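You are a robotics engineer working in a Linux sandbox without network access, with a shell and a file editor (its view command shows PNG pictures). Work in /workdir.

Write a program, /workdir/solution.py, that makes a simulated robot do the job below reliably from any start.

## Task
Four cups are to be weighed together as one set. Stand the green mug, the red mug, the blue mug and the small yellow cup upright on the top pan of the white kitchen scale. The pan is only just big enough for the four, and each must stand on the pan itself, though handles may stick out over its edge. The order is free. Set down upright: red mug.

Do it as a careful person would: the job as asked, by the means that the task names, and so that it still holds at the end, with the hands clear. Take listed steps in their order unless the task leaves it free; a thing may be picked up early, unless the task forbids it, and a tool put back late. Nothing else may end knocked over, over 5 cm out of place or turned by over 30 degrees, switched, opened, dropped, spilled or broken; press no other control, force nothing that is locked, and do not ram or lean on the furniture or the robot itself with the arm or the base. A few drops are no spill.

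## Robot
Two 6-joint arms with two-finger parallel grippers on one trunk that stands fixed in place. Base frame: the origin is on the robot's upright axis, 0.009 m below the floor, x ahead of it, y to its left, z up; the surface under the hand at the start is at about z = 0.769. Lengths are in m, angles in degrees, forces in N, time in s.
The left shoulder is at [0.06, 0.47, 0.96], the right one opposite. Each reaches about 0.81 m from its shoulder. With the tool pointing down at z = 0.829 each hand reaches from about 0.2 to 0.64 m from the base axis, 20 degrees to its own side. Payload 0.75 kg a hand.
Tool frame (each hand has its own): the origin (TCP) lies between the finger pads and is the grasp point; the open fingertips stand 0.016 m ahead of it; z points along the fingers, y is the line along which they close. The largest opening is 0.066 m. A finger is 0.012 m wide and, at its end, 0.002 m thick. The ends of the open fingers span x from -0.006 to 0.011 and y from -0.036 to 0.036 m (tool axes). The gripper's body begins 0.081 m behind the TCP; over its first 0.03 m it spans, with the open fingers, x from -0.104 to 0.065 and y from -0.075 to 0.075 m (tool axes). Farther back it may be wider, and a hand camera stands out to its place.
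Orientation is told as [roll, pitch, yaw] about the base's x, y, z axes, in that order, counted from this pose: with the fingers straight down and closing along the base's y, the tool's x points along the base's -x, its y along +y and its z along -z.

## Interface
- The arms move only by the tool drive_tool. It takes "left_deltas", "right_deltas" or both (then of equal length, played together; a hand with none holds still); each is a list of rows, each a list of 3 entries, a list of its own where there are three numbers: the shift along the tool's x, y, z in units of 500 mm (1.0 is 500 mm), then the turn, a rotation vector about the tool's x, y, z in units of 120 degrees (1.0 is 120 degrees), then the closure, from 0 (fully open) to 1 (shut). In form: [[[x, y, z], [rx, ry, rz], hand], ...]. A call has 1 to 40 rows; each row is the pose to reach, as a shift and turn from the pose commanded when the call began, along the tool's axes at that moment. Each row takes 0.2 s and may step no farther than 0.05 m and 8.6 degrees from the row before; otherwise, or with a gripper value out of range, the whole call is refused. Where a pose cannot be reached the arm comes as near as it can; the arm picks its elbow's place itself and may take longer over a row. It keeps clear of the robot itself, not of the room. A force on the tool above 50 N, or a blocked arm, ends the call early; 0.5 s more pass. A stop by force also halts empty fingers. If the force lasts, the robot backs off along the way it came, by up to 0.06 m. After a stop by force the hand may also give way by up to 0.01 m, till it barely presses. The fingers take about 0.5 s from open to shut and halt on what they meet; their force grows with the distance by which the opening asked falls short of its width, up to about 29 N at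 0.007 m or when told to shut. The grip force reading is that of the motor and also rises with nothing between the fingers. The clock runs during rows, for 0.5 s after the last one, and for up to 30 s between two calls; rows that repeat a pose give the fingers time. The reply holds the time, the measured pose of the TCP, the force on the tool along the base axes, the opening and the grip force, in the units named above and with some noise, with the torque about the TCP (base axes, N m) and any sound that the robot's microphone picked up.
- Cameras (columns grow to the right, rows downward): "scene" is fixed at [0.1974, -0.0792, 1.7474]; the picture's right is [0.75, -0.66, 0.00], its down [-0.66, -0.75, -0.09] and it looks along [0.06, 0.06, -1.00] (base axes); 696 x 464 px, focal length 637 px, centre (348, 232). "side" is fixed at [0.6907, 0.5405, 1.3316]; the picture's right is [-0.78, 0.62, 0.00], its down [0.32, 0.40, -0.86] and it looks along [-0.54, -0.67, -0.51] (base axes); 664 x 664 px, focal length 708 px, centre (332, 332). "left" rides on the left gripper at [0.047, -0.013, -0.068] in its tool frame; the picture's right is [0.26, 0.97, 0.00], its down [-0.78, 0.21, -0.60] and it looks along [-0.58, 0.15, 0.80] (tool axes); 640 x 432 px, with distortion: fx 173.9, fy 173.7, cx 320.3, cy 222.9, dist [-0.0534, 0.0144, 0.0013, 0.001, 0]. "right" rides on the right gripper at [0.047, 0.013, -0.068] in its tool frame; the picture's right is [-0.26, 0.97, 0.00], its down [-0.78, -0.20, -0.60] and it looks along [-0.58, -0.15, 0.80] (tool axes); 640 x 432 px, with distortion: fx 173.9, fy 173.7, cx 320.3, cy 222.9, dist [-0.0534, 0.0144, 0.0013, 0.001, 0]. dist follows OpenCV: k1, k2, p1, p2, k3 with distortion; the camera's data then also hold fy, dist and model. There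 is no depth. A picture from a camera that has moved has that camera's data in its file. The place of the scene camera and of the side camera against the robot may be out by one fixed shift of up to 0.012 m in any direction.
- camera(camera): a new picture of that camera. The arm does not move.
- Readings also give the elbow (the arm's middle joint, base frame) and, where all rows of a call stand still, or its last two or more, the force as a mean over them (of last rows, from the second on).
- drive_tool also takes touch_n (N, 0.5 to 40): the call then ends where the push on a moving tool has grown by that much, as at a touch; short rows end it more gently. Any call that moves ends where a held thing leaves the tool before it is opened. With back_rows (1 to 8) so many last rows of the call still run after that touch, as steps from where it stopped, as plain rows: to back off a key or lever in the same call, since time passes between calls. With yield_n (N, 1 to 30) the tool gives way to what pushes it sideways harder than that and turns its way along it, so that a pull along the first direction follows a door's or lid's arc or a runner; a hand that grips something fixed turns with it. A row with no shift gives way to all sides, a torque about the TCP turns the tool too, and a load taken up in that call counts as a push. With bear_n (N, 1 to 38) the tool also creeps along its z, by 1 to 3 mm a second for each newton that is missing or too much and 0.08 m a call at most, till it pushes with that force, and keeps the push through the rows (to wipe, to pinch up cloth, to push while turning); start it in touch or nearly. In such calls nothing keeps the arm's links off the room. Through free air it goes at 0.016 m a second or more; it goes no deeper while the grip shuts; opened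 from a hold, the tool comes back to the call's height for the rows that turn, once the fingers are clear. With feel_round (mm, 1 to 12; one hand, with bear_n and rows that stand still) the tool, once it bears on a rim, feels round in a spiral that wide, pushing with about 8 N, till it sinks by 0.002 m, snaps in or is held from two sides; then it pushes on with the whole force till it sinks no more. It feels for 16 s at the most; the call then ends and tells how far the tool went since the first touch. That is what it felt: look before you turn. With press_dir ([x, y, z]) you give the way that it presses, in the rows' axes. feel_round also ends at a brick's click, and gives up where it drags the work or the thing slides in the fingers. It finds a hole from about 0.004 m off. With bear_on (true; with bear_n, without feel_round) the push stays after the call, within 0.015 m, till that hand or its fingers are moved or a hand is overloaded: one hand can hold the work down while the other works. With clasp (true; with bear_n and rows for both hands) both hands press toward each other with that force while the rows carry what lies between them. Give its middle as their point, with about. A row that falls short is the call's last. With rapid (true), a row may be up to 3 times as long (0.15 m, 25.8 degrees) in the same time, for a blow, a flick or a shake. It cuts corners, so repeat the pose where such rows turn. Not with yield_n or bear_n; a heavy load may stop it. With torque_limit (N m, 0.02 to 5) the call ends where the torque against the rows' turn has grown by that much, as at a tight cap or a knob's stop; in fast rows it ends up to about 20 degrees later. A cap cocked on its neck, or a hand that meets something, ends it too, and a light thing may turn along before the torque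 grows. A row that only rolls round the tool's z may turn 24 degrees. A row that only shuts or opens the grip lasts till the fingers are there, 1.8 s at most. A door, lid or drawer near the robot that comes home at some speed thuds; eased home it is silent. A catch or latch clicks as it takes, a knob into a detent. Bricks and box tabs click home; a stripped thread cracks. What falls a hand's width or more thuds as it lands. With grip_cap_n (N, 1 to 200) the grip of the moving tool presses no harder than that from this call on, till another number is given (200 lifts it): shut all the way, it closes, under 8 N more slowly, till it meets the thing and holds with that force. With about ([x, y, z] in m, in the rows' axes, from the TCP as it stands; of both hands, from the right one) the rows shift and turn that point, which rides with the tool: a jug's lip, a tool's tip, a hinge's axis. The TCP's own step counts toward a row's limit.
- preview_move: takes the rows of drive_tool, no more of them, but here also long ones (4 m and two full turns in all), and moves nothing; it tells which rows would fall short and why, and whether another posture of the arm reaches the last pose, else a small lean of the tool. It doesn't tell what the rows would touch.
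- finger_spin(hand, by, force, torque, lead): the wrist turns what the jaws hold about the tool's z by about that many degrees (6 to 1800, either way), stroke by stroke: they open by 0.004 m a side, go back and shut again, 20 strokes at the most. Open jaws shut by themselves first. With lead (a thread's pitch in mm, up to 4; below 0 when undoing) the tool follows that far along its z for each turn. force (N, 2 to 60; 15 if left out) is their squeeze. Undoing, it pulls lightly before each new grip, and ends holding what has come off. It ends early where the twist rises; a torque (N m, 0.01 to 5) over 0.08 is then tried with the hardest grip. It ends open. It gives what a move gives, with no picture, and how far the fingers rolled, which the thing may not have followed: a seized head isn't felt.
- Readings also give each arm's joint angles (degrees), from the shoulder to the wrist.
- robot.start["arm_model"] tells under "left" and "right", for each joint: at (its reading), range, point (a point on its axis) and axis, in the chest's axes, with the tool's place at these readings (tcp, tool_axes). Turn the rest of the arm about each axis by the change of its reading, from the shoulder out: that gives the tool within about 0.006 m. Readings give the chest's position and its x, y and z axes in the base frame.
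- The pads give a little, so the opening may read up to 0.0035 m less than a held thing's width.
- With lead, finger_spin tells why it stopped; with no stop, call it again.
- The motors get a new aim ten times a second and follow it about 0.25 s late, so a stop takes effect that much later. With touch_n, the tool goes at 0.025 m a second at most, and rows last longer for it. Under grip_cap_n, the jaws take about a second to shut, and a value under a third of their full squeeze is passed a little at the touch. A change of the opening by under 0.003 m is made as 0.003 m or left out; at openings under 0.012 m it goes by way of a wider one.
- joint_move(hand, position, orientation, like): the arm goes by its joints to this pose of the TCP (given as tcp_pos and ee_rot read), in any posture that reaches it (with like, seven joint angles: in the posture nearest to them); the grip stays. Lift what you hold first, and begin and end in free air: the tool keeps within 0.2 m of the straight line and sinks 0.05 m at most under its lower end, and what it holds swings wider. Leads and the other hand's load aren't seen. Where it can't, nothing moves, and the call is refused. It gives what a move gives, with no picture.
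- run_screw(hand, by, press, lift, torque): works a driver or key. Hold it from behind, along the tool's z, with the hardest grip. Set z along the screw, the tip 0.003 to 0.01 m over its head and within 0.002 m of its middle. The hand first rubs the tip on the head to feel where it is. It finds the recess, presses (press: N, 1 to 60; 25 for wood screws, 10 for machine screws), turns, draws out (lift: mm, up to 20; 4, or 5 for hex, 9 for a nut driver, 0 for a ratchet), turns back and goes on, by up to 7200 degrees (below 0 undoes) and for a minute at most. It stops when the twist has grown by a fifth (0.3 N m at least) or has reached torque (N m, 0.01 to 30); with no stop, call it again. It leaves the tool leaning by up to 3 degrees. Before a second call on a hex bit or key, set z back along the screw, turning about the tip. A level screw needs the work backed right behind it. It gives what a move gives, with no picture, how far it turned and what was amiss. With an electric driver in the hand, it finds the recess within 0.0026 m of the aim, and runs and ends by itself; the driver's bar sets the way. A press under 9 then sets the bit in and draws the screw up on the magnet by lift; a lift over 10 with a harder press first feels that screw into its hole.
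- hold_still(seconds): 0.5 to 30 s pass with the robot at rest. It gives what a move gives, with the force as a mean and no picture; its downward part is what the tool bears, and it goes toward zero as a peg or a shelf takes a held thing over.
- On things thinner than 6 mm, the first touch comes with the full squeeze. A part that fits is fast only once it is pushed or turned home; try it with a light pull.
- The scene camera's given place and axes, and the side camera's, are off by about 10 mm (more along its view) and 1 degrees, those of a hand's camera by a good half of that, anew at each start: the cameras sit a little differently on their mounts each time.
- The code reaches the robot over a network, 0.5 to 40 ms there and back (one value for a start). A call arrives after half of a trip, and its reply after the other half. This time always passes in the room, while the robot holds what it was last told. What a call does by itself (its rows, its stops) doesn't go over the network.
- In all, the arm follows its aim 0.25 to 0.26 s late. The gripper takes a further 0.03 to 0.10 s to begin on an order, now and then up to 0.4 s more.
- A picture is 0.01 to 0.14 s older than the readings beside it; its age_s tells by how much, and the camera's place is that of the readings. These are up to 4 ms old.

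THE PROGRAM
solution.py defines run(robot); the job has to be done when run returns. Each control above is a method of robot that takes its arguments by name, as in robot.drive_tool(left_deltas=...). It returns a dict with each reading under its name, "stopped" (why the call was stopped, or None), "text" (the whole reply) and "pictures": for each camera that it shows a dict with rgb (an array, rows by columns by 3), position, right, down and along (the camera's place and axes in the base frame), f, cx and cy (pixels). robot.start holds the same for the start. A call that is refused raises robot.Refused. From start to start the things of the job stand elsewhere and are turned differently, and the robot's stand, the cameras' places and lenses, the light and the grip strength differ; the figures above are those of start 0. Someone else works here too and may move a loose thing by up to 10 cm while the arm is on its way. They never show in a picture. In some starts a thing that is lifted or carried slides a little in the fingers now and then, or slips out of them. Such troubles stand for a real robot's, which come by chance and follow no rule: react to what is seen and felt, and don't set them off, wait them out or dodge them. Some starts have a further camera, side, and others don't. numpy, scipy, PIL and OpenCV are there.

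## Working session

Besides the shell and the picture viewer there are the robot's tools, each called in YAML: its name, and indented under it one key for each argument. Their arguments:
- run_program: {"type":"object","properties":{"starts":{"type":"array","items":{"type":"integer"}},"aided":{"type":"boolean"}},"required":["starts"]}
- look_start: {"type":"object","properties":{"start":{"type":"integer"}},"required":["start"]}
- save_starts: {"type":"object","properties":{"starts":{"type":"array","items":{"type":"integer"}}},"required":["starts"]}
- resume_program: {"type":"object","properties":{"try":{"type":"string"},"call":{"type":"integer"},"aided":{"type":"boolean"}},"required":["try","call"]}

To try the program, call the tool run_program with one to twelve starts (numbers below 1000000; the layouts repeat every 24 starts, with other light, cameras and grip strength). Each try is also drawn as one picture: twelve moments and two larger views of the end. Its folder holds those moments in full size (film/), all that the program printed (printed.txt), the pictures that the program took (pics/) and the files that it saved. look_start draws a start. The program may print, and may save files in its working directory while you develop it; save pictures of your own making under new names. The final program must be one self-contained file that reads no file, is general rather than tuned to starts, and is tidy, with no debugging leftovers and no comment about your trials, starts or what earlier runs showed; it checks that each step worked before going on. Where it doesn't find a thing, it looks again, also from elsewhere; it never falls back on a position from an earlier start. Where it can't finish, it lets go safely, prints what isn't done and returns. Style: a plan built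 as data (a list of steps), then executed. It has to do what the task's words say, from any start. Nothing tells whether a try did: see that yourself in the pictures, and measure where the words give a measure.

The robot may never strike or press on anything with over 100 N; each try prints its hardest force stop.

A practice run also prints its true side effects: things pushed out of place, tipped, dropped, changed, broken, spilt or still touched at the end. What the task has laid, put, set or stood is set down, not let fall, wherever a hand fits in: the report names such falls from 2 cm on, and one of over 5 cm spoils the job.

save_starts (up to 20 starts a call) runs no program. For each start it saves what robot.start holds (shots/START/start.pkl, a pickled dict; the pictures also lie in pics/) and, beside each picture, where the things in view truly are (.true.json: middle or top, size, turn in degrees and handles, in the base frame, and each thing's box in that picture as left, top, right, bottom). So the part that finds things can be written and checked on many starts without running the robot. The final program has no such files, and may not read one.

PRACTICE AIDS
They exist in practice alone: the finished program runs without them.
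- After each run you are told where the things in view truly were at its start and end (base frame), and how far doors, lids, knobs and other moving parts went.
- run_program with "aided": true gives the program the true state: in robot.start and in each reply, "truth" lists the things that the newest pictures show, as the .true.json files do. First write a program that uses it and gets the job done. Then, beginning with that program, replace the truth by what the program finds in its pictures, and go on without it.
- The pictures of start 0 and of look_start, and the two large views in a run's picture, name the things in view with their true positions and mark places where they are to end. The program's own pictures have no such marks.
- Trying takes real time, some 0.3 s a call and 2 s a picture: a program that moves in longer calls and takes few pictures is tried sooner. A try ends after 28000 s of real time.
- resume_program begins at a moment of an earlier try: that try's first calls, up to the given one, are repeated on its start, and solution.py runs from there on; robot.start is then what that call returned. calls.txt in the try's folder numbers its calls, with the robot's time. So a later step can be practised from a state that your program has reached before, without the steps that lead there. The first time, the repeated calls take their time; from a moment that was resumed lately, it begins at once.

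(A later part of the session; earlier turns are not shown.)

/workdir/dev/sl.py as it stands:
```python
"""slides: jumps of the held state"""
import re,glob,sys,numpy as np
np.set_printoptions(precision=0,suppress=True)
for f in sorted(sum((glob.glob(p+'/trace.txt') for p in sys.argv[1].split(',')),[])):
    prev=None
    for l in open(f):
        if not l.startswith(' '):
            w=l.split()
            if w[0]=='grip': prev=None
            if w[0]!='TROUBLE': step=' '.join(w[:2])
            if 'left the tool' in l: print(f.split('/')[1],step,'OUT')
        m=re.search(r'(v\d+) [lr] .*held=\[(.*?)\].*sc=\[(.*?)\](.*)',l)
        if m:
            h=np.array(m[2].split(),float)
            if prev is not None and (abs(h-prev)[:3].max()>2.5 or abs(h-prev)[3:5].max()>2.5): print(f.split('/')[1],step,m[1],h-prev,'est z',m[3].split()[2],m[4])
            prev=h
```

run_program:
  starts: [58,59,60,61,62,63,64,65,66,67,68,69]
  aided: true

```text
start 58: the program ran to its end; ended at 329 s after 191 calls; force stops 0; side effects: none; picture: runs/015_start58/film.png
truly, at the start (base frame, m): weighing cup middle [0.33, 0.081, 0.794], turned 5.0 degrees; kitchen scale pan top [0.517, 0.031, 0.79], turned 5.0 degrees; rinsing mug middle [0.372, -0.088, 0.816], turned -85.0 degrees; mug middle [0.379, -0.213, 0.816], turned -174.0 degrees; mug middle [0.343, 0.237, 0.816], turned 95.0 degrees; kitchen scale tare button middle [0.581, -0.068, 0.791], slid to -0.0 (shut 0.0, open 0.002); kitchen scale middle [0.519, 0.013, 0.781], turned 5.0 degrees; green bowl middle [0.704, -0.091, 0.802], turned -85.0 degrees; cutting mat middle [0.652, 0.035, 0.77], turned -85.0 degrees; white bowl middle [0.71, 0.166, 0.802], turned -85.0 degrees; plastic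 lump middle [0.676, 0.056, 0.777]; ceramic tile middle [0.702, -0.362, 0.772], turned -80.0 degrees; ball-ended modelling tool middle [0.768, -0.206, 0.776], turned 23.0 degrees
truly, at the end (base frame, m): weighing cup middle [0.473, 0.07, 0.815], turned 12.0 degrees; kitchen scale pan top [0.517, 0.031, 0.79], turned 5.0 degrees; rinsing mug middle [0.578, -0.017, 0.837], turned -40.0 degrees; mug middle [0.471, -0.025, 0.837], turned -130.0 degrees; mug middle [0.567, 0.088, 0.837], turned 48.0 degrees
truly, parts that move: kitchen scale tare button slides from 0 (shut) to 2 (open) mm: -0 at the start, -0 to -0 on the way, -0 at the end
Planning anew: the blue cup does not stand in its corner
Planning anew: the green cup does not stand in its corner
All four cups stand on the pan.

start 59: the program ran to its end; ended at 223 s after 127 calls; force stops 0; side effects: none; picture: runs/015_start59/film.png
truly, at the start (base frame, m): weighing cup middle [0.348, 0.09, 0.792], turned -172.0 degrees; kitchen scale pan top [0.511, 0.037, 0.788], turned 7.0 degrees; rinsing mug middle [0.358, -0.056, 0.815], turned 97.0 degrees; mug middle [0.388, -0.235, 0.815], turned -83.0 degrees; mug middle [0.331, 0.237, 0.815], turned 97.0 degrees; kitchen scale middle [0.513, 0.02, 0.779], turned 7.0 degrees; kitchen scale tare button middle [0.578, -0.059, 0.789], slid to -0.0 (shut 0.0, open 0.002); green bowl middle [0.701, -0.079, 0.8], turned -83.0 degrees; cutting mat middle [0.646, 0.046, 0.769], turned -83.0 degrees
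truly, at the end (base frame, m): weighing cup middle [0.558, 0.001, 0.813], turned 166.0 degrees; kitchen scale pan top [0.511, 0.037, 0.788], turned 7.0 degrees; rinsing mug middle [0.555, 0.099, 0.836], turned 66.0 degrees; mug middle [0.472, -0.026, 0.836], turned -97.0 degrees; mug middle [0.459, 0.09, 0.836], turned 109.0 degrees
truly, parts that move: kitchen scale tare button slides from 0 (shut) to 2 (open) mm: -0 at the start, -0 to -0 on the way, -0 at the end; thermometer button slides from 0 (shut) to 2 (open) mm: -0 at the start, -0 to -0 on the way, -0 at the end
All four cups stand on the pan.

start 60: the program ran to its end; ended at 232 s after 123 calls; force stops 0; side effects: none; picture: runs/015_start60/film.png
truly, at the start (base frame, m): weighing cup middle [0.297, 0.11, 0.791], turned 176.0 degrees; kitchen scale pan top [0.451, 0.017, 0.787], turned -3.0 degrees; rinsing mug middle [0.29, -0.08, 0.813], turned -93.0 degrees; mug middle [0.282, -0.23, 0.813], turned -93.0 degrees; mug middle [0.303, 0.246, 0.813], turned -3.0 degrees; kitchen scale tare button middle [0.5, -0.09, 0.788], slid to -0.0 (shut 0.0, open 0.002); kitchen scale middle [0.45, -0.001, 0.778], turned -3.0 degrees; green bowl middle [0.618, -0.13, 0.799], turned -93.0 degrees; cutting mat middle [0.585, 0.002, 0.767], turned -93.0 degrees; plastic lump middle [0.612, 0.02, 0.774]; ball-ended modelling tool middle [0.666, -0.253, 0.773], turned 15.0 degrees; ceramic tile middle [0.579, -0.398, 0.769], turned -88.0 degrees; wooden modelling stick middle [0.737, -0.136, 0.772], turned -69.0 degrees; thermometer button middle [0.496, -0.538, 0.782], slid to -0.0 (shut 0.0, open 0.002); white bowl middle [0.661, 0.123, 0.799], turned -93.0 degrees
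truly, at the end (base frame, m): weighing cup middle [0.412, 0.061, 0.812], turned 158.0 degrees; kitchen scale pan top [0.451, 0.017, 0.787], turned -3.0 degrees; rinsing mug middle [0.396, -0.04, 0.834], turned -124.0 degrees; mug middle [0.498, -0.042, 0.834], turned -61.0 degrees; mug middle [0.507, 0.069, 0.834], turned 42.0 degrees; thermometer button middle [0.496, -0.538, 0.782], slid to -0.0 (shut 0.0, open 0.002); probe thermometer middle [0.491, -0.624, 0.774], turned -93.0 degrees; heat gun middle [0.564, -0.67, 0.795], turned 87.0 degrees
truly, parts that move: kitchen scale tare button slides from 0 (shut) to 2 (open) mm: -0 at the start, -0 to -0 on the way, -0 at the end; thermometer button slides from 0 (shut) to 2 (open) mm: -0 at the start, -0 to -0 on the way, -0 at the end; heat gun switch slides from 0 (shut) to 10 (open) mm: 0 at the start, 0 to 0 on the way, 0 at the end
All four cups stand on the pan.

start 61: the program ran to its end; ended at 229 s after 127 calls; force stops 0; side effects: none; picture: runs/015_start61/film.png
truly, at the start (base frame, m): weighing cup middle [0.365, 0.069, 0.792], turned 173.0 degrees; kitchen scale pan top [0.5, 0.012, 0.788], turned -5.0 degrees; rinsing mug middle [0.336, -0.079, 0.814], turned -95.0 degrees; mug middle [0.322, -0.229, 0.814], turned -95.0 degrees; mug middle [0.367, 0.245, 0.814], turned 85.0 degrees; kitchen scale tare button middle [0.545, -0.097, 0.789], slid to -0.0 (shut 0.0, open 0.002); kitchen scale middle [0.499, -0.006, 0.779], turned -5.0 degrees; green bowl middle [0.662, -0.142, 0.8], turned -95.0 degrees; cutting mat middle [0.634, -0.009, 0.768], turned -95.0 degrees; plastic lump middle [0.661, 0.008, 0.775]
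truly, at the end (base frame, m): weighing cup middle [0.464, 0.055, 0.813], turned -163.0 degrees; kitchen scale pan top [0.5, 0.012, 0.788], turned -5.0 degrees; rinsing mug middle [0.451, -0.043, 0.835], turned -109.0 degrees; mug middle [0.553, -0.044, 0.835], turned -37.0 degrees; mug middle [0.559, 0.061, 0.835], turned 38.0 degrees; thermometer button middle [0.524, -0.545, 0.783], slid to -0.0 (shut 0.0, open 0.002); probe thermometer middle [0.516, -0.63, 0.775], turned -95.0 degrees; heat gun middle [0.586, -0.679, 0.796], turned 85.0 degrees
truly, parts that move: kitchen scale tare button slides from 0 (shut) to 2 (open) mm: -0 at the start, -0 to -0 on the way, -0 at the end; thermometer button slides from 0 (shut) to 2 (open) mm: -0 at the start, -0 to -0 on the way, -0 at the end; heat gun switch slides from 0 (shut) to 10 (open) mm: 0 at the start, 0 to 0 on the way, 0 at the end
All four cups stand on the pan.

start 62: the program ran to its end; ended at 220 s after 125 calls; force stops 0; side effects: none; picture: runs/015_start62/film.png
truly, at the start (base frame, m): weighing cup middle [0.289, 0.02, 0.786], turned -179.0 degrees; kitchen scale pan top [0.433, -0.049, 0.782], turned 0.0 degrees; rinsing mug middle [0.278, -0.156, 0.808], turned -90.0 degrees; mug middle [0.279, -0.306, 0.808], turned -90.0 degrees; mug middle [0.278, 0.17, 0.808], turned 90.0 degrees; kitchen scale tare button middle [0.488, -0.153, 0.783], slid to -0.0 (shut 0.0, open 0.002); kitchen scale middle [0.433, -0.067, 0.773], turned 0.0 degrees; green bowl middle [0.609, -0.187, 0.794], turned -90.0 degrees; cutting mat middle [0.568, -0.057, 0.762], turned -90.0 degrees; ceramic tile middle [0.584, -0.457, 0.764], turned -85.0 degrees; plastic lump middle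 [0.594, -0.038, 0.769]; ball-ended modelling tool middle [0.663, -0.307, 0.768], turned 18.0 degrees
truly, at the end (base frame, m): weighing cup middle [0.392, -0.007, 0.807], turned 122.0 degrees; kitchen scale pan top [0.433, -0.049, 0.782], turned 0.0 degrees; rinsing mug middle [0.38, -0.103, 0.829], turned -134.0 degrees; mug middle [0.485, -0.103, 0.829], turned -48.0 degrees; mug middle [0.484, 0.006, 0.829], turned 61.0 degrees; probe thermometer middle [0.51, -0.687, 0.769], turned -90.0 degrees; heat gun middle [0.585, -0.729, 0.79], turned 90.0 degrees
truly, parts that move: kitchen scale tare button slides from 0 (shut) to 2 (open) mm: -0 at the start, -0 to -0 on the way, -0 at the end; thermometer button slides from 0 (shut) to 2 (open) mm: -0 at the start, -0 to -0 on the way, -0 at the end; heat gun switch slides from 0 (shut) to 10 (open) mm: 0 at the start, 0 to 0 on the way, 0 at the end
All four cups stand on the pan.

start 63: the program ran to its end; ended at 137 s after 82 calls; force stops 0; side effects: none; picture: runs/015_start63/film.png
truly, at the start (base frame, m): weighing cup middle [0.355, 0.105, 0.792], turned -94.0 degrees; kitchen scale pan top [0.507, 0.043, 0.788], turned -4.0 degrees; rinsing mug middle [0.345, -0.052, 0.814], turned -94.0 degrees; mug middle [0.334, -0.202, 0.814], turned -94.0 degrees; mug middle [0.361, 0.239, 0.814], turned -3.0 degrees; kitchen scale middle [0.505, 0.025, 0.779], turned -4.0 degrees; kitchen scale tare button middle [0.554, -0.065, 0.789], slid to -0.0 (shut 0.0, open 0.002)
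truly, at the end (base frame, m): weighing cup middle [0.355, 0.105, 0.792], turned -94.0 degrees; kitchen scale pan top [0.507, 0.043, 0.788], turned -4.0 degrees; rinsing mug middle [0.345, -0.052, 0.814], turned -94.0 degrees; mug middle [0.536, -0.037, 0.835], turned -39.0 degrees; mug middle [0.564, 0.094, 0.835], turned 44.0 degrees; probe thermometer middle [0.538, -0.598, 0.775], turned -94.0 degrees; heat gun middle [0.61, -0.646, 0.796], turned 86.0 degrees
truly, parts that move: kitchen scale tare button slides from 0 (shut) to 2 (open) mm: -0 at the start, -0 to -0 on the way, -0 at the end; thermometer button slides from 0 (shut) to 2 (open) mm: -0 at the start, -0 to -0 on the way, -0 at the end; heat gun switch slides from 0 (shut) to 10 (open) mm: 0 at the start, 0 to 0 on the way, 0 at the end
Planning anew: the right arm did not get where it was sent
Planning anew: the right arm cannot take the red cup to its place
Planning anew: the right arm cannot take the red cup to its place
Planning anew: the right arm cannot take the red cup to its place
Planning anew: the right arm cannot take the red cup to its place
Planning anew: the right arm cannot take the red cup to its place
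Planning anew: the right arm cannot take the red cup to its place
Planning anew: the right arm cannot take the red cup to its place
Planning anew: the right arm cannot take the red cup to its place
Planning anew: the right arm cannot take the red cup to its place
Planning anew: the right arm cannot take the red cup to its place
Planning anew: the right arm cannot take the red cup to its place
Planning anew: the right arm cannot take the red cup to its place
Planning anew: the right arm cannot take the red cup to its place
While letting go: the right arm cannot take the red cup to its place
While letting go: the right arm did not get where it was sent
Not done. Not seen standing on the pan: blue, red, yellow

start 64: the program ran to its end; ended at 212 s after 121 calls; force stops 0; side effects: none; picture: runs/015_start64/film.png
truly, at the start (base frame, m): weighing cup middle [0.279, 0.05, 0.783], turned -84.0 degrees; kitchen scale pan top [0.439, 0.015, 0.779], turned 6.0 degrees; rinsing mug middle [0.295, -0.107, 0.805], turned -84.0 degrees; mug middle [0.307, -0.316, 0.805], turned 97.0 degrees; mug middle [0.262, 0.217, 0.805], turned 96.0 degrees; kitchen scale middle [0.44, -0.003, 0.77], turned 6.0 degrees; kitchen scale tare button middle [0.504, -0.083, 0.78], slid to -0.0 (shut 0.0, open 0.002); cutting mat middle [0.574, 0.021, 0.759], turned -84.0 degrees; plastic lump middle [0.597, 0.042, 0.766]; white bowl middle [0.63, 0.152, 0.791], turned -84.0 degrees; green bowl middle [0.627, -0.105, 0.791], turned -84.0 degrees; ceramic tile middle [0.63, -0.376, 0.761], turned -79.0 degrees; ball-ended modelling tool middle [0.693, -0.218, 0.765], turned 24.0 degrees
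truly, at the end (base frame, m): weighing cup middle [0.392, 0.05, 0.804], turned -79.0 degrees; kitchen scale pan top [0.439, 0.015, 0.779], turned 6.0 degrees; rinsing mug middle [0.494, -0.037, 0.826], turned -54.0 degrees; mug middle [0.386, -0.041, 0.826], turned -148.0 degrees; mug middle [0.484, 0.077, 0.826], turned 66.0 degrees; thermometer button middle [0.57, -0.527, 0.774], slid to -0.0 (shut 0.0, open 0.002); probe thermometer middle [0.579, -0.612, 0.766], turned -84.0 degrees; slotted spoon middle [0.602, 0.602, 0.769], turned 11.0 degrees
truly, parts that move: kitchen scale tare button slides from 0 (shut) to 2 (open) mm: -0 at the start, -0 to -0 on the way, -0 at the end; thermometer button slides from 0 (shut) to 2 (open) mm: -0 at the start, -0 to -0 on the way, -0 at the end
All four cups stand on the pan.

start 65: the program ran to its end; ended at 283 s after 162 calls; force stops 0; side effects: none; picture: runs/015_start65/film.png
truly, at the start (base frame, m): weighing cup middle [0.303, -0.054, 0.785], turned -175.0 degrees; kitchen scale pan top [0.461, -0.07, 0.781], turned 3.0 degrees; rinsing mug middle [0.313, -0.185, 0.807], turned -87.0 degrees; mug middle [0.321, -0.334, 0.807], turned -87.0 degrees; mug middle [0.294, 0.141, 0.807], turned 93.0 degrees; kitchen scale middle [0.462, -0.088, 0.772], turned 3.0 degrees; kitchen scale tare button middle [0.522, -0.171, 0.782], slid to -0.0 (shut 0.0, open 0.002); cutting mat middle [0.596, -0.071, 0.761], turned -87.0 degrees; plastic lump middle [0.621, -0.05, 0.768]; white bowl middle [0.659, 0.058, 0.793], turned -87.0 degrees; ceramic tile middle [0.634, -0.469, 0.763], turned -82.0 degrees; green bowl middle [0.644, -0.198, 0.793], turned -87.0 degrees; ball-ended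 modelling tool middle [0.705, -0.315, 0.767], turned 21.0 degrees
truly, at the end (base frame, m): weighing cup middle [0.417, -0.033, 0.806], turned -173.0 degrees; kitchen scale pan top [0.461, -0.07, 0.781], turned 3.0 degrees; rinsing mug middle [0.41, -0.126, 0.828], turned -130.0 degrees; mug middle [0.518, -0.124, 0.828], turned -44.0 degrees; mug middle [0.512, -0.012, 0.828], turned 50.0 degrees; probe thermometer middle [0.572, -0.703, 0.768], turned -87.0 degrees
truly, parts that move: kitchen scale tare button slides from 0 (shut) to 2 (open) mm: -0 at the start, -0 to -0 on the way, -0 at the end; thermometer button slides from 0 (shut) to 2 (open) mm: -0 at the start, -0 to -0 on the way, -0 at the end
Planning anew: the green cup does not stand in its corner
All four cups stand on the pan.

start 66: the program ran to its end; ended at 246 s after 127 calls; force stops 0; side effects: none; picture: runs/015_start66/film.png
truly, at the start (base frame, m): weighing cup middle [0.303, 0.055, 0.782], turned -91.0 degrees; kitchen scale pan top [0.457, -0.001, 0.778], turned -1.0 degrees; rinsing mug middle [0.299, -0.103, 0.804], turned -91.0 degrees; mug middle [0.295, -0.253, 0.804], turned -91.0 degrees; mug middle [0.308, 0.167, 0.804], turned -91.0 degrees; kitchen scale middle [0.456, -0.019, 0.769], turned -1.0 degrees; kitchen scale tare button middle [0.509, -0.106, 0.779], slid to -0.0 (shut 0.0, open 0.002); cutting mat middle [0.591, -0.012, 0.758], turned -91.0 degrees; plastic lump middle [0.617, 0.006, 0.765]; white bowl middle [0.664, 0.111, 0.79], turned -91.0 degrees
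truly, at the end (base frame, m): weighing cup middle [0.416, 0.044, 0.803], turned -107.0 degrees; kitchen scale pan top [0.457, -0.001, 0.778], turned -1.0 degrees; rinsing mug middle [0.404, -0.056, 0.825], turned -122.0 degrees; mug middle [0.508, -0.057, 0.825], turned -61.0 degrees; mug middle [0.515, 0.051, 0.825], turned 30.0 degrees; thermometer button middle [0.518, -0.555, 0.773], slid to -0.0 (shut 0.0, open 0.002); probe thermometer middle [0.515, -0.64, 0.765], turned -91.0 degrees; heat gun middle [0.589, -0.684, 0.786], turned 89.0 degrees
truly, parts that move: kitchen scale tare button slides from 0 (shut) to 2 (open) mm: -0 at the start, -0 to -0 on the way, -0 at the end; thermometer button slides from 0 (shut) to 2 (open) mm: -0 at the start, -0 to -0 on the way, -0 at the end
All four cups stand on the pan.

start 67: the program ran to its end; ended at 245 s after 134 calls; force stops 0; side effects: none; picture: runs/015_start67/film.png
truly, at the start (base frame, m): weighing cup middle [0.505, -0.507, 0.787], turned 133.0 degrees; kitchen scale pan top [0.547, -0.692, 0.783], turned -47.0 degrees; rinsing mug middle [0.364, -0.65, 0.809], turned -137.0 degrees; mug middle [0.254, -0.751, 0.809], turned -137.0 degrees; mug middle [0.603, -0.429, 0.809], turned 43.0 degrees; kitchen scale middle [0.534, -0.704, 0.774], turned -47.0 degrees
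truly, at the end (base frame, m): weighing cup middle [0.55, -0.633, 0.808], turned 102.0 degrees; kitchen scale pan top [0.547, -0.692, 0.783], turned -47.0 degrees; rinsing mug middle [0.472, -0.687, 0.83], turned 175.0 degrees; mug middle [0.545, -0.77, 0.83], turned -92.0 degrees; mug middle [0.623, -0.694, 0.83], turned -3.0 degrees
truly, parts that move: kitchen scale tare button slides from 0 (shut) to 2 (open) mm: -0 at the start, -0 to -0 on the way, -0 at the end; thermometer button slides from 0 (shut) to 2 (open) mm: -0 at the start, -0 to -0 on the way, -0 at the end
Planning anew: the blue cup has been moved
All four cups stand on the pan.

start 68: the program ran to its end; ended at 234 s after 125 calls; force stops 0; side effects: none; picture: runs/015_start68/film.png
truly, at the start (base frame, m): weighing cup middle [0.251, 0.034, 0.778], turned -177.0 degrees; kitchen scale pan top [0.443, 0.039, 0.774], turned 5.0 degrees; rinsing mug middle [0.297, -0.079, 0.8], turned -85.0 degrees; mug middle [0.309, -0.228, 0.8], turned -85.0 degrees; mug middle [0.269, 0.222, 0.8], turned 5.0 degrees; kitchen scale middle [0.444, 0.021, 0.765], turned 5.0 degrees; kitchen scale tare button middle [0.506, -0.06, 0.775], slid to -0.0 (shut 0.0, open 0.002); cutting mat middle [0.578, 0.042, 0.754], turned -85.0 degrees; white bowl middle [0.637, 0.172, 0.786], turned -85.0 degrees; plastic lump middle [0.602, 0.063, 0.761]; green bowl middle [0.628, -0.084, 0.786], turned -85.0 degrees; plastic roller middle [0.741, 0.22, 0.769], turned -94.0 degrees; checked tea towel middle [0.597, 0.468, 0.764], its own corners [[0.476, 0.543, 0.756], [0.475, 0.533, 0.762], [0.47, 0.526, 0.768], [0.487, 0.547, 0.771]], 26% lying open; ball-ended modelling tool middle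 [0.692, -0.2, 0.76], turned 23.0 degrees; ceramic tile middle [0.625, -0.355, 0.756], turned -80.0 degrees
truly, at the end (base frame, m): weighing cup middle [0.399, 0.076, 0.799], turned -127.0 degrees; kitchen scale pan top [0.443, 0.039, 0.774], turned 5.0 degrees; rinsing mug middle [0.397, -0.022, 0.821], turned -116.0 degrees; mug middle [0.501, -0.01, 0.821], turned -40.0 degrees; mug middle [0.492, 0.098, 0.821], turned 51.0 degrees; thermometer button middle [0.562, -0.505, 0.769], slid to -0.0 (shut 0.0, open 0.002); probe thermometer middle [0.568, -0.59, 0.761], turned -85.0 degrees; spoon middle [0.542, 0.686, 0.762], turned -4.0 degrees
truly, parts that move: kitchen scale tare button slides from 0 (shut) to 2 (open) mm: -0 at the start, -0 to -0 on the way, -0 at the end; thermometer button slides from 0 (shut) to 2 (open) mm: -0 at the start, -0 to -0 on the way, -0 at the end; heat gun switch slides from 0 (shut) to 10 (open) mm: 0 at the start, 0 to 0 on the way, 0 at the end
All four cups stand on the pan.

start 69: the program ran to its end; ended at 229 s after 131 calls; force stops 0; side effects: none; picture: runs/015_start69/film.png
truly, at the start (base frame, m): weighing cup middle [0.456, 0.581, 0.789], turned -38.0 degrees; kitchen scale pan top [0.593, 0.671, 0.785], turned 52.0 degrees; rinsing mug middle [0.542, 0.476, 0.811], turned 141.0 degrees; mug middle [0.697, 0.391, 0.811], turned -38.0 degrees; mug middle [0.324, 0.685, 0.811], turned 142.0 degrees; kitchen scale middle [0.607, 0.66, 0.776], turned 52.0 degrees
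truly, at the end (base frame, m): weighing cup middle [0.535, 0.663, 0.81], turned -48.0 degrees; kitchen scale pan top [0.593, 0.671, 0.785], turned 52.0 degrees; rinsing mug middle [0.602, 0.593, 0.832], turned -84.0 degrees; mug middle [0.667, 0.679, 0.832], turned -1.0 degrees; mug middle [0.583, 0.75, 0.832], turned 96.0 degrees
truly, parts that move: kitchen scale tare button slides from 0 (shut) to 2 (open) mm: -0 at the start, -0 to -0 on the way, -0 at the end
All four cups stand on the pan.
```

```bash
cd /workdir && export OMP_NUM_THREADS=1 && python3 dev/sm.py 'runs/015*'; python3 dev/sl.py 'runs/015*'
```

```text
015_start58 94 looks (-40,43,0|0)w (44,-40,0|0)r (-38,-39,0|0)m (42,40,0|0)m op [8.4, 8.4, 3.8, 7.0, 5.4, 3.2] cost ['1.5', '5.1', '0.2', '2.1', '0.4', '0.0']
015_start59 61 looks (42,-41,0|0)w (42,41,0|0)r (-42,-40,0|0)m (-41,41,0|0)m op [4.1, 4.1, 5.2, 5.2] cost ['0.5', '0.3', '1.0', '0.6']
015_start60 59 looks (-41,42,0|0)w (-43,-44,0|0)r (40,-41,0|0)m (40,42,0|0)m op [4.0, 5.0, 3.7, 3.7] cost ['0.2', '0.2', '0.0', '0.2']
015_start61 61 looks (-40,40,0|0)w (-40,-42,0|0)r (42,-42,0|0)m (41,42,0|0)m op [5.7, 5.0, 4.2, 5.5] cost ['0.5', '0.7', '0.0', '0.6']
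015_start62 60 looks (-41,42,0|0)w (-40,-41,0|0)r (40,-41,0|0)m (42,39,0|0)m op [4.2, 4.0, 5.4, 2.8] cost ['0.1', '0.2', '0.1', '0.8']
015_start63 43 looks (-156,51,-21|0)w (-155,-88,-21|0)r (20,-67,0|0)m (41,41,0|0)m op [5.3, 6.5] cost ['0.1', '0.8']
015_start64 58 looks (-43,40,0|0)w (40,-42,0|0)r (-42,-42,0|0)m (42,41,0|0)m op [5.2, 3.6, 4.8, 3.6] cost ['0.2', '0.2', '0.5', '0.4']
015_start65 79 looks (-42,39,0|0)w (-42,-40,0|0)r (42,-44,0|0)m (42,42,0|0)m op [5.3, 10.3, 6.8, 4.7, 4.0] cost ['0.1', '0.0', '1.9', '0.1', '0.0']
015_start66 60 looks (-42,44,0|0)w (-43,-40,0|0)r (43,-40,0|0)m (42,44,0|0)m op [5.5, 4.4, 3.2, 4.9] cost ['0.9', '0.2', '0.8', '0.2']
015_start67 64 looks (-41,42,0|0)w (-41,-39,0|0)r (43,-42,0|0)m (40,42,0|0)m op [3.8, 3.8, 5.8, 3.2] cost ['0.1', '0.1', '0.3', '0.4', '0.0']
015_start68 59 looks (-41,41,0|0)w (-42,-41,0|0)r (41,-41,0|0)m (41,42,0|0)m op [5.3, 5.3, 4.6, 4.9] cost ['0.4', '0.2', '0.1', '0.3']
015_start69 63 looks (-42,41,0|0)w (-43,-43,0|0)r (41,-39,0|0)m (43,44,0|0)m op [5.3, 5.5, 6.4, 3.3] cost ['0.3', '0.3', '1.2', '0.2']
015_start58 carry blue v31 [ 3.  0.  6. -0.  0. -0.] est z 13.3  true=[ 41.6 -40.5  13. ] 0
015_start58 set_down red v77 [-0. -0.  0. -2. -3.  0.] est z 3.  true=[-37.3 -39.9  -4. ] 5
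015_start63 carry green v10 [-0.  0.  4. -1. -2.  1.] est z 24.  true=[13.4 61.  21. ] 2
015_start63 carry red v26 [ -2.  -1.   2.  -3. -15.  -2.] est z 26.8  true=[ 24.6 -55.6   8. ] 15
015_start64 carry red v38 [-0.  0.  1.  0. -3. -0.] est z 25.9  true=[ -96.5 -176.9   21. ] 3
015_start65 lift green v23 [ 2. -0. -0. -8.  2.  5.] est z 21.1  true=[-156.6  189.5    1. ] 13
015_start65 carry green v25 [-2.  0.  4. 10.  2. -6.] est z 29.2  true=[-97.5 147.6  20. ] 11
015_start65 lift blue v56 [ 0. -0.  6.  1.  1. -0.] est z 22.6  true=[-153.2  -90.2   21. ] 1
```

```bash
cd /workdir && grep -n "approach red" -A32 runs/015_start63/trace.txt | cut -c1-260; tail -22 runs/015_start63/trace.txt | cut -c1-260
```

```text
44:approach red 1 right 0.8
45-  mv r n23 dq=[ 80.5  52.2 -50.1   0.1  10.2   0.1] miss=[0.09, 0.28, -0.31, 0.17, 0.13, 0.33] [-0.5  1.4 -0.9] op=0.0661 t=81.5
46-  v18 r [b101:0.9 g165:0.9 m169:0.6 r146:0.8 R80:0.8 s210:1.0] miss= dT=[ -3.4 -10.9   4.1]
47-  mv r n11 dq=[ 11.1 -33.3  64.1 -22.3 -63.3  49.2] miss=[-0.08, 0.19, -0.33, 0.24, 0.25, -0.19] [0.6 0.5 0.1] op=0.0661 t=85.0
48-  v19 r [b104:0.9 g82:0.9 m92:0.5 r102:1.0 R80:0.9 s118:1.0 y51:1.0] miss= dT=[1.9 4.5 2.7]
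49-  mv r n6 dq=[ 0.3  4.2  5.8 -5.2 -8.9  6.2] miss=[0.19, 0.18, 0.02, -0.4, 0.16, 0.48] [-0.6 -0.1 -1.3] op=0.0399 t=88.9
50-  v20 r [b62:0.8 m43:0.3 r135:0.7 s90:1.0 y34:0.9] miss= dT=[-0.4 -0.3 -0.5]
51-grip red 1 right 0.8
52-  mv r n6 dq=[-0.2  6.7  3.1 -7.5 -8.8  8.9] miss=[-0.03, 0.12, -0.09, 0.34, 0.01, -0.59] [-0.1  0.2 -0.7] op=0.0399 t=91.3
53-  v21 r [b37:0.9 m32:0.4 r108:0.7 s49:1.0 y15:1.0] miss= dT=[-0.2  0.3 -0.9]
54-  v22 r [b46:0.9 r75:0.6 y40:1.0] miss= dT=[-0.3 -0.2 -0.4] held=[0.  1.8 0.2 3.7 0.2 7.2] tilt=0.2 sc=[-161.4 -238.5  -21.6] true=[-161.  -238.2  -21. ] 0
55-lift red 1 right 0.8
56-  mv r n6 dq=[-0.  -6.4 -2.7  7.1  7.8 -8.4] miss=[-0.1, 0.11, 0.29, 0.29, -0.01, 0.34] [-0.9 -1.9 -2.5] op=0.0065 t=95.8
57-  v23 r [b87:1.0 m15:0.3 r75:0.7 y57:0.9] miss= dT=[ 0.1 -0.2  1.1] held=[-0.   1.9  0.2  3.5 -0.7  7.3] tilt=0.4 sc=[-162.3 -240.1   25.5] true=[-161.9 -240.3   24. ] 1
58-carry red 1 right 0.8
59-  v24 s [b164:1.0 g115:1.0 m480:0.7 r168:0.7 s200:1.0 y90:1.0] miss= held=[-0.   1.9  0.2  3.5 -0.7  7.2] tilt=0.5 sc=[-161.7 -239.9   25.4] true=[-161.9 -240.3   24. ] 1
60-  mv r n9 dq=[-10.9  11.8 -18.2  24.8  -0.4 -55.2] miss=[-0.05, -0.09, 0.22, 0.32, 0.35, -0.19] [-1.6 -1.6 -1.1] op=0.0065 t=99.9
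61-  v25 r [b123:0.8 m59:0.8 r74:0.9 s40:1.0 y7:1.0] miss= dT=[-0.9  0.6 -1.6] held=[ 0.1  1.9  0.4  3.6 -1.1  7.2] tilt=0.4 sc=[ -73.1 -182.    24.5] true=[ -72.9 -181.1   24. ] 0
62-  mv r n12 dq=[ -4.7  27.9 -49.4  15.6  25.6 -39.1] miss=[-0.02, -0.37, 0.66, -0.46, -0.34, 0.32] [ 0.3 -2.  -0.1] op=0.0049 t=104.3
63-  v26 r [b13:1.0 m54:0.2 r79:0.9 s83:1.0 y90:1.0] miss= dT=[-1.1  0.8 -0.6] held=[ -2.    0.6   2.2   1.  -16.3   4.7] tilt=14.7 sc=[ 25.7 -43.3  26.8] true=[ 24.6 -55.6   8. ] 15
64-  mv r n16 dq=[  3.   17.1 -33.6 -11.1  27.5  10.3] miss=[0.07, 0.44, 1.43, -0.19, -0.51, 0.02] [ -2.2  -2.2 -12.8] op=0.0049 t=110.2
65-  v27 r [b35:1.0 m83:0.5 r78:0.9 s81:1.0 y57:0.9] miss= dT=[-0.5 -1.1 -1. ] held=[ -1.9   0.7   1.7   1.7 -17.3   4.7] tilt=0.6 sc=[ 18.6 -69.5  -0.2] true=[ 19.1 -69.3   0. ] 0
66-  mv r n17 dq=[-0.  -0.4 -1.4  0.2  1.3  0.1] miss=[-0.05, 0.58, -4.73, 0.03, 3.25, 0.09] [ 0.7  0.1 19. ] op=0.0049 t=114.9
67-TROUBLE the right arm did not get where it was sent
68-put_aside
69-  v28 r [b55:1.0 m95:0.4 r80:0.9 s96:1.0 y74:0.9] miss= dT=[ 0.  -0.3 -0.4] held=[ -1.8   0.5   1.9   1.2 -17.2   4.8] tilt=0.7 sc=[ 19.5 -67.8  30.2] true=[ 19.1 -69.3  28. ] 1
70-TROUBLE the right arm cannot take the red cup to its place
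71-put_aside
72-  v29 r [b55:1.0 m84:0.5 r80:0.9 s96:1.0 y75:0.9] miss= dT=[ 0.1 -0.  -0. ] held=[ -1.8   0.5   1.9   1.2 -17.2   4.8] tilt=0.7 sc=[ 19.5 -67.9  30.1] true=[ 19.1 -69.3  28. ] 1
73-TROUBLE the right arm cannot take the red cup to its place
74-put_aside
75-  v30 r [b55:1.0 m83:0.5 r80:0.9 s96:1.0 y75:0.9] miss= dT=[ 0.  -0.   0.1] held=[ -1.8   0.5   1.9   1.2 -17.2   4.8] tilt=0.7 sc=[ 19.5 -67.9  30.2] true=[ 19.1 -69.3  28. ] 1
76-TROUBLE the right arm cannot take the red cup to its place
put_aside
  v38 r [b55:1.0 m82:0.5 r80:0.9 s96:1.0 y75:0.9] miss= dT=[-0.  0.  0.] held=[ -1.7   0.5   1.8   1.2 -17.3   4.9] tilt=0.8 sc=[ 19.5 -67.8  30.3] true=[ 19.1 -69.3  28. ] 1
TROUBLE the right arm cannot take the red cup to its place
put_aside
  v39 r [b55:1.0 m81:0.5 r80:0.9 s96:1.0 y75:0.9] miss= dT=[0. 0. 0.] held=[ -1.7   0.5   1.9   1.2 -17.2   4.9] tilt=0.8 sc=[ 19.6 -67.9  30.3] true=[ 19.1 -69.3  28. ] 1
TROUBLE the right arm cannot take the red cup to its place
put_aside
  v40 r [b55:1.0 m88:0.4 r80:0.9 s96:1.0 y75:1.0] miss= dT=[-0.  0.  0.] held=[ -1.7   0.5   1.8   1.2 -17.3   4.9] tilt=0.8 sc=[ 19.5 -67.8  30.3] true=[ 19.1 -69.3  28. ] 1
TROUBLE the right arm cannot take the red cup to its place
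give_up
put_aside
  v41 r [b55:1.0 m86:0.4 r80:0.9 s96:1.0 y75:0.9] miss= dT=[-0.  -0.  -0.1] held=[ -1.7   0.5   1.9   1.2 -17.2   4.9] tilt=0.8 sc=[ 19.5 -67.8  30.2] true=[ 19.1 -69.3  28. ] 1
TROUBLE the right arm cannot take the red cup to its place
  mv r n13 dq=[ 0.  -3.4 12.8  0.  -9.4 -0.5] miss=[-0.03, -0.94, 1.55, -0.08, -0.92, 0.22] [ 0.1 -0.8  1.7] op=0.0049 t=123.5
  v42 r [b32:1.0 m81:0.5 r80:0.8 s82:1.0 y62:1.0] miss= dT=[0.4 0.9 0.6] held=[ -1.8   0.6   1.8   1.3 -17.2   4.9] tilt=1.2 sc=[ 20.2 -67.2   0.8] true=[ 20.  -68.2  -1. ] 2
release red 1 right 0.8
  v43 r [b32:1.0 g82:0.8 m86:0.3 r121:0.9 s81:1.0 y28:1.0] miss= dT=[ 0.3  0.  -0.1]
  mv r n9 dq=[  0.   -2.2 -10.1  -0.   12.3   0.6] miss=[-0.06, -1.96, 4.92, 0.08, -2.98, 0.17] [-0.3 -0.8 -5.6] op=0.0399 t=128.3
TROUBLE the right arm did not get where it was sent
clear_hands
  mv r n3 dq=[ 0.   1.5 -6.2  0.   4.7  0.2] miss=[0.03, -1.16, 0.65, -0.19, 0.33, 0.15] [-1.4 -1.9  8.4] op=0.0399 t=130.6
  mv r n29 dq=[-78.7 -72.5  79.5  -1.7   3.2  25.8] miss=[-0.2, -0.14, 0.07, -0.1, -0.03, -0.1] [-1.1 -0.9  0.3] op=0.0399 t=137.3
```

View /workdir/runs/015_start63/film.png

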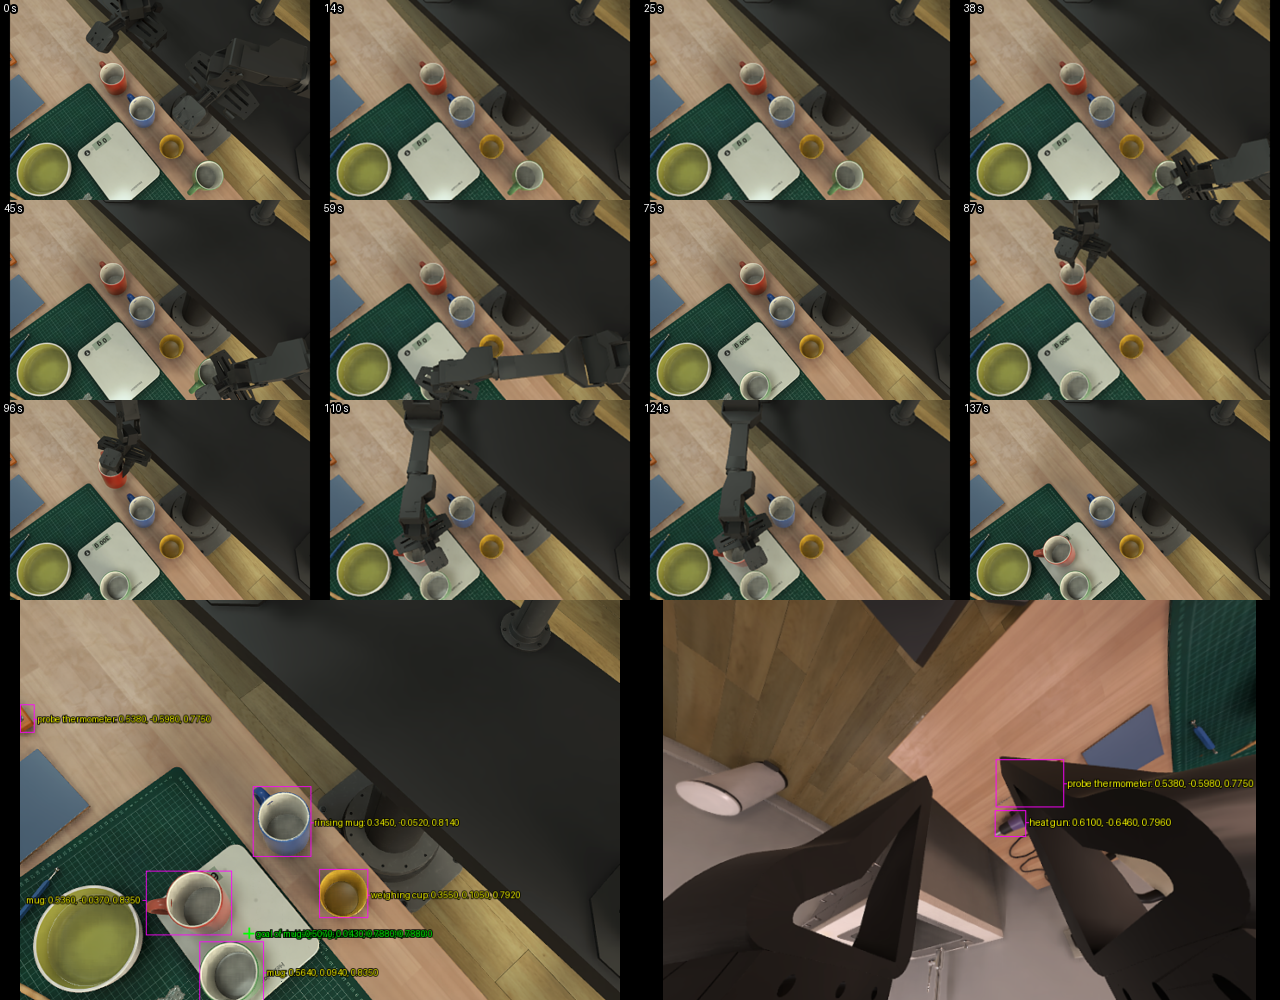

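```bash
cd /workdir && grep -v "^  mv" runs/015_start58/trace.txt | grep -n "approach blue" -m1 -A32 | cut -c1-220; echo; grep -v "^  mv" runs/015_start65/trace.txt | grep -n "approach green" -m1 -A32 | cut -c1-220
```

```text
5:approach blue 1 right 1.5
6-  v2 r [b119:0.9 m133:0.7 r138:0.9 R80:0.9 s202:1.0] miss= dT=[ 4.1 -9.1 -8.5]
7-  v3 r [b125:0.8 m180:0.8 r123:0.9 R80:0.9 s196:1.0 y19:0.6] miss= dT=[ 2.5 -0.4  1. ]
8-  v4 r [b141:0.9 m125:0.8 r95:1.0 s143:1.0 y35:1.0] miss= dT=[ 1.2 -0.   1.3]
9-grip blue 1 right 1.5
10-  v5 r [b113:0.8 m60:0.9 r24:1.0 s93:1.0 y39:1.0] miss= dT=[0.6 0.5 1.7]
11-  v6 r [b116:0.9 m55:0.9 r23:1.0 s90:1.0 y41:1.0] miss= dT=[-0.2  0.2  0.3]
12-  v7 r [b111:0.9 m57:0.8 r24:1.0 s92:1.0 y40:1.0] miss= dT=[ 0.2 -0.1  0.1]
13-  v8 r [b111:0.9 m55:0.9 r22:1.0 s90:1.0 y40:1.0] miss= dT=[-0.1  0.2  0.2]
14-  v9 r [b85:0.8 m80:0.8 r11:1.0 s118:1.0 y40:1.0] miss= dT=[-0.1  0.1  0.2] held=[-0.8  2.6 -0.3  7.9 -1.   9.1] tilt=1.8 sc=[-159.7  -84.8  -19.6] true=[-161.9  -84.5  -22. ] 3
15-lift blue 1 right 1.5
16-  v10 r [b87:0.8 m118:0.8 r19:0.8 s130:1.0 y39:1.0] miss= dT=[-0.8 -0.1  0.7] held=[-0.7  2.9 -0.   8.4 -1.1  9.2] tilt=0.7 sc=[-163.1  -85.7   23.6] true=[-163.   -86.4   22. ] 1
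17-carry blue 1 right 1.5
18-  v11 s [b139:0.4 g163:1.0 m473:1.0 r151:0.8 s250:0.9 y110:0.7] miss= held=[-0.7  2.9 -0.   8.4 -1.1  9.2] tilt=0.7 sc=[-163.4  -85.7   23.6] true=[-163.   -86.4   22. ] 1
19-  v12 r [b86:0.9 g132:0.9 m94:0.3 s92:1.0 y16:1.0] miss= dT=[-6.1  2.8  3.4] held=[-0.6  2.9  0.3  8.2 -1.1  8.5] tilt=0.6 sc=[  2.  -45.5  26.8] true=[  3.4 -44.7  24. ] 0
20-  v13 r [b86:0.8 g81:1.0 m126:0.2 s86:1.0] miss= dT=[-0.2  0.   0.7] held=[-0.6  2.9  0.3  8.3 -1.2  8.5] tilt=0.4 sc=[ 40.2 -43.6  19.4] true=[ 41.5 -42.3  17. ] 0
21-set_down blue 1 right 1.5
22-  v14 r [b86:0.8 g77:1.0 m99:0.2 s79:1.0] miss= dT=[-0.  -0.2  0.1] held=[-0.6  2.8  0.4  8.3 -1.1  8.5] tilt=0.8 sc=[ 39.6 -44.5   4.5] true=[ 41.4 -43.3   2. ] 1
23-  v15 r [b86:0.8 g72:1.0 m111:0.2 s83:1.0] miss= dT=[ 0.  -0.2  0. ] held=[-0.6  2.9  0.4  8.3 -1.1  8.5] tilt=0.4 sc=[ 43.5 -42.2   8.9] true=[ 44.6 -41.5   6. ] 1
24-  v16 r [b86:0.8 g76:1.0 m104:0.2 s80:1.0] miss= dT=[-0.  -0.1 -0.1] held=[-0.6  2.9  0.4  8.3 -1.1  8.4] tilt=0.1 sc=[ 41.4 -42.    6.6] true=[ 42.6 -41.4   4. ] 0
25-  v17 r [b86:0.8 g72:1.0 m99:0.2 s79:0.9] miss= dT=[ 0.2 -0.1  0.2] held=[-0.6  2.8  0.4  8.3 -1.1  8.4] tilt=0.5 sc=[ 43.8 -41.5   2. ] true=[ 44.7 -40.5  -1. ] 1
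26-  v18 r [b85:0.8 g70:1.0 m101:0.2 s78:0.9] miss= dT=[-0.1 -0.   0.2] held=[-0.6  2.9  0.5  8.4 -1.1  8.3] tilt=1.1 sc=[ 46.2 -40.6   2.3] true=[ 46.8 -39.7  -1. ] 1
27-release blue 1 right 1.5
28-  v19 r [b117:0.8 g72:1.0 m101:0.1 s82:1.0] miss= dT=[-3.8  3.   0.6]
29-  v20 r [b129:0.9 g90:0.9 m213:0.3 s78:0.9] miss= dT=[-0.   0.5 -0.1]
30-check blue 1 right 1.5
31-survey
32-  v21 s [b159:1.0 g163:1.0 m459:1.0 r151:1.0 s219:1.0 y110:1.0] miss=
33-TROUBLE the blue cup does not stand in its corner
34-put_aside
35-clear_hands
36-survey
37-  v22 s [b159:1.0 g163:1.0 m452:1.0 r151:1.0 s219:1.0 y110:1.0] miss=

28:approach green 0 right 0.0
29-  v17 r [g115:0.8 m166:1.0] miss= dT=[-0.9 -1.9 -0. ]
30-  v18 r [g157:0.8 m133:1.0] miss= dT=[ 0.4 -0.  -0.2]
31-  v19 r [g153:0.9 m123:1.0] miss= dT=[ 0.1 -0.3  0.2]
32-grip green 0 right 0.0
33-  v20 r [g140:1.0 m88:1.0] miss= dT=[ 0.1  0.1 -0.4]
34-  v21 r [g140:1.0 m85:1.0] miss= dT=[ 0.2 -0.  -0.4]
35-  v22 r [g103:1.0 m83:1.0] miss= dT=[-0.1 -0.  -0.2] held=[0.  1.  0.4 1.9 0.  0.7] tilt=1.6 sc=[-154.2  201.2  -20.5] true=[-156.1  199.5  -22. ] 2
36-lift green 0 right 0.0
37-  v23 r [g109:0.9 m106:1.0] miss= dT=[-0.3 -0.3  0.4] held=[ 2.5  0.9  0.1 -6.1  1.9  5.5] tilt=9.2 sc=[-160.4  186.5   21.1] true=[-156.6  189.5    1. ] 13
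38-carry green 0 right 0.0
39-  v24 s [b144:0.6 g159:0.0 m327:0.9 r151:1.0 s217:1.0 y110:0.3] miss=y held=[ 2.5  0.9  0.1 -6.1  1.9  5.5] tilt=9.2 sc=[-160.3  186.4   21.1] true=[-151.6  197.2   19. ] 5
40-  v25 r [g103:1.0 m161:0.9 s57:1.0] miss= dT=[1.7 1.9 0.1] held=[ 0.4  1.4  4.3  4.3  3.7 -0.5] tilt=11.5 sc=[-87.3 148.   29.2] true=[-97.5 147.6  20. ] 11
41-  v26 r [g103:1.0 m136:0.8 r53:1.0 s54:1.0] miss= dT=[-0.7  1.  -1. ] held=[ 0.5  1.5  4.3  4.3  3.6 -0.7] tilt=0.5 sc=[15.2 65.1 26.9] true=[15.6 64.9 27. ] 0
42-  v27 r [g83:0.9 m88:1.0 r72:0.9 s53:1.0] miss= dT=[-0.1  0.2  0.6] held=[ 0.5  1.4  4.3  4.2  3.7 -0.7] tilt=0.4 sc=[41.1 39.9 19.6] true=[41.8 39.9 19. ] 1
43-set_down green 0 right 0.0
44-  v28 r [g81:0.9 m72:1.0 r71:0.8 s52:1.0] miss= dT=[-0.1  0.2 -0.2] held=[ 0.6  1.3  4.5  4.2  3.8 -0.7] tilt=0.6 sc=[40.8 40.   5. ] true=[42.1 40.7  5. ] 1
45-  v29 r [g77:0.8 m83:1.0 r67:0.8 s53:1.0] miss= dT=[ 0.1 -0.1  0. ] held=[ 0.6  1.3  4.6  4.1  3.9 -0.7] tilt=0.5 sc=[42.3 38.9  5. ] true=[42.8 38.8  5. ] 0
46-  v30 r [g91:0.8 m89:1.0 r71:0.9 s52:1.0] miss= dT=[-0.3  0.2 -0.3] held=[ 0.5  1.2  4.5  4.   3.8 -0.7] tilt=0.1 sc=[40.8 42.5  6.8] true=[41.9 41.9  7. ] 1
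47-  v31 r [g86:0.9 m77:1.0 r69:0.8 s52:1.0] miss= dT=[0.1 0.1 0. ] held=[ 0.6  1.3  4.6  4.   3.9 -0.7] tilt=0.2 sc=[40.9 41.8 -0.7] true=[41.9 41.9  0. ] 0
48-release green 0 right 0.0
49-  v32 r [g90:0.9 m70:1.0 r60:1.0 s61:1.0] miss= dT=[-6.9  3.5  3.2]
50-  v33 r [g119:0.8 m166:0.8 r55:0.9 s61:1.0 y7:1.0] miss= dT=[ 0.2  0.1 -0.1]
51-check green 0 right 0.0
52-survey
53-  v34 s [b144:0.9 g129:1.0 m334:1.0 r146:1.0 s189:1.0 y110:0.8] miss=
54-TROUBLE the green cup does not stand in its corner
55-put_aside
56-clear_hands
57-survey
58-  v35 s [b144:1.0 g129:1.0 m334:1.0 r146:1.0 s189:1.0 y110:0.8] miss=
59-approach green 0 right 1.9
60-  v36 r [g151:0.9 m249:0.8 r68:0.9 s30:1.0] miss= dT=[ 0.5 -0.3 -0.1]
```

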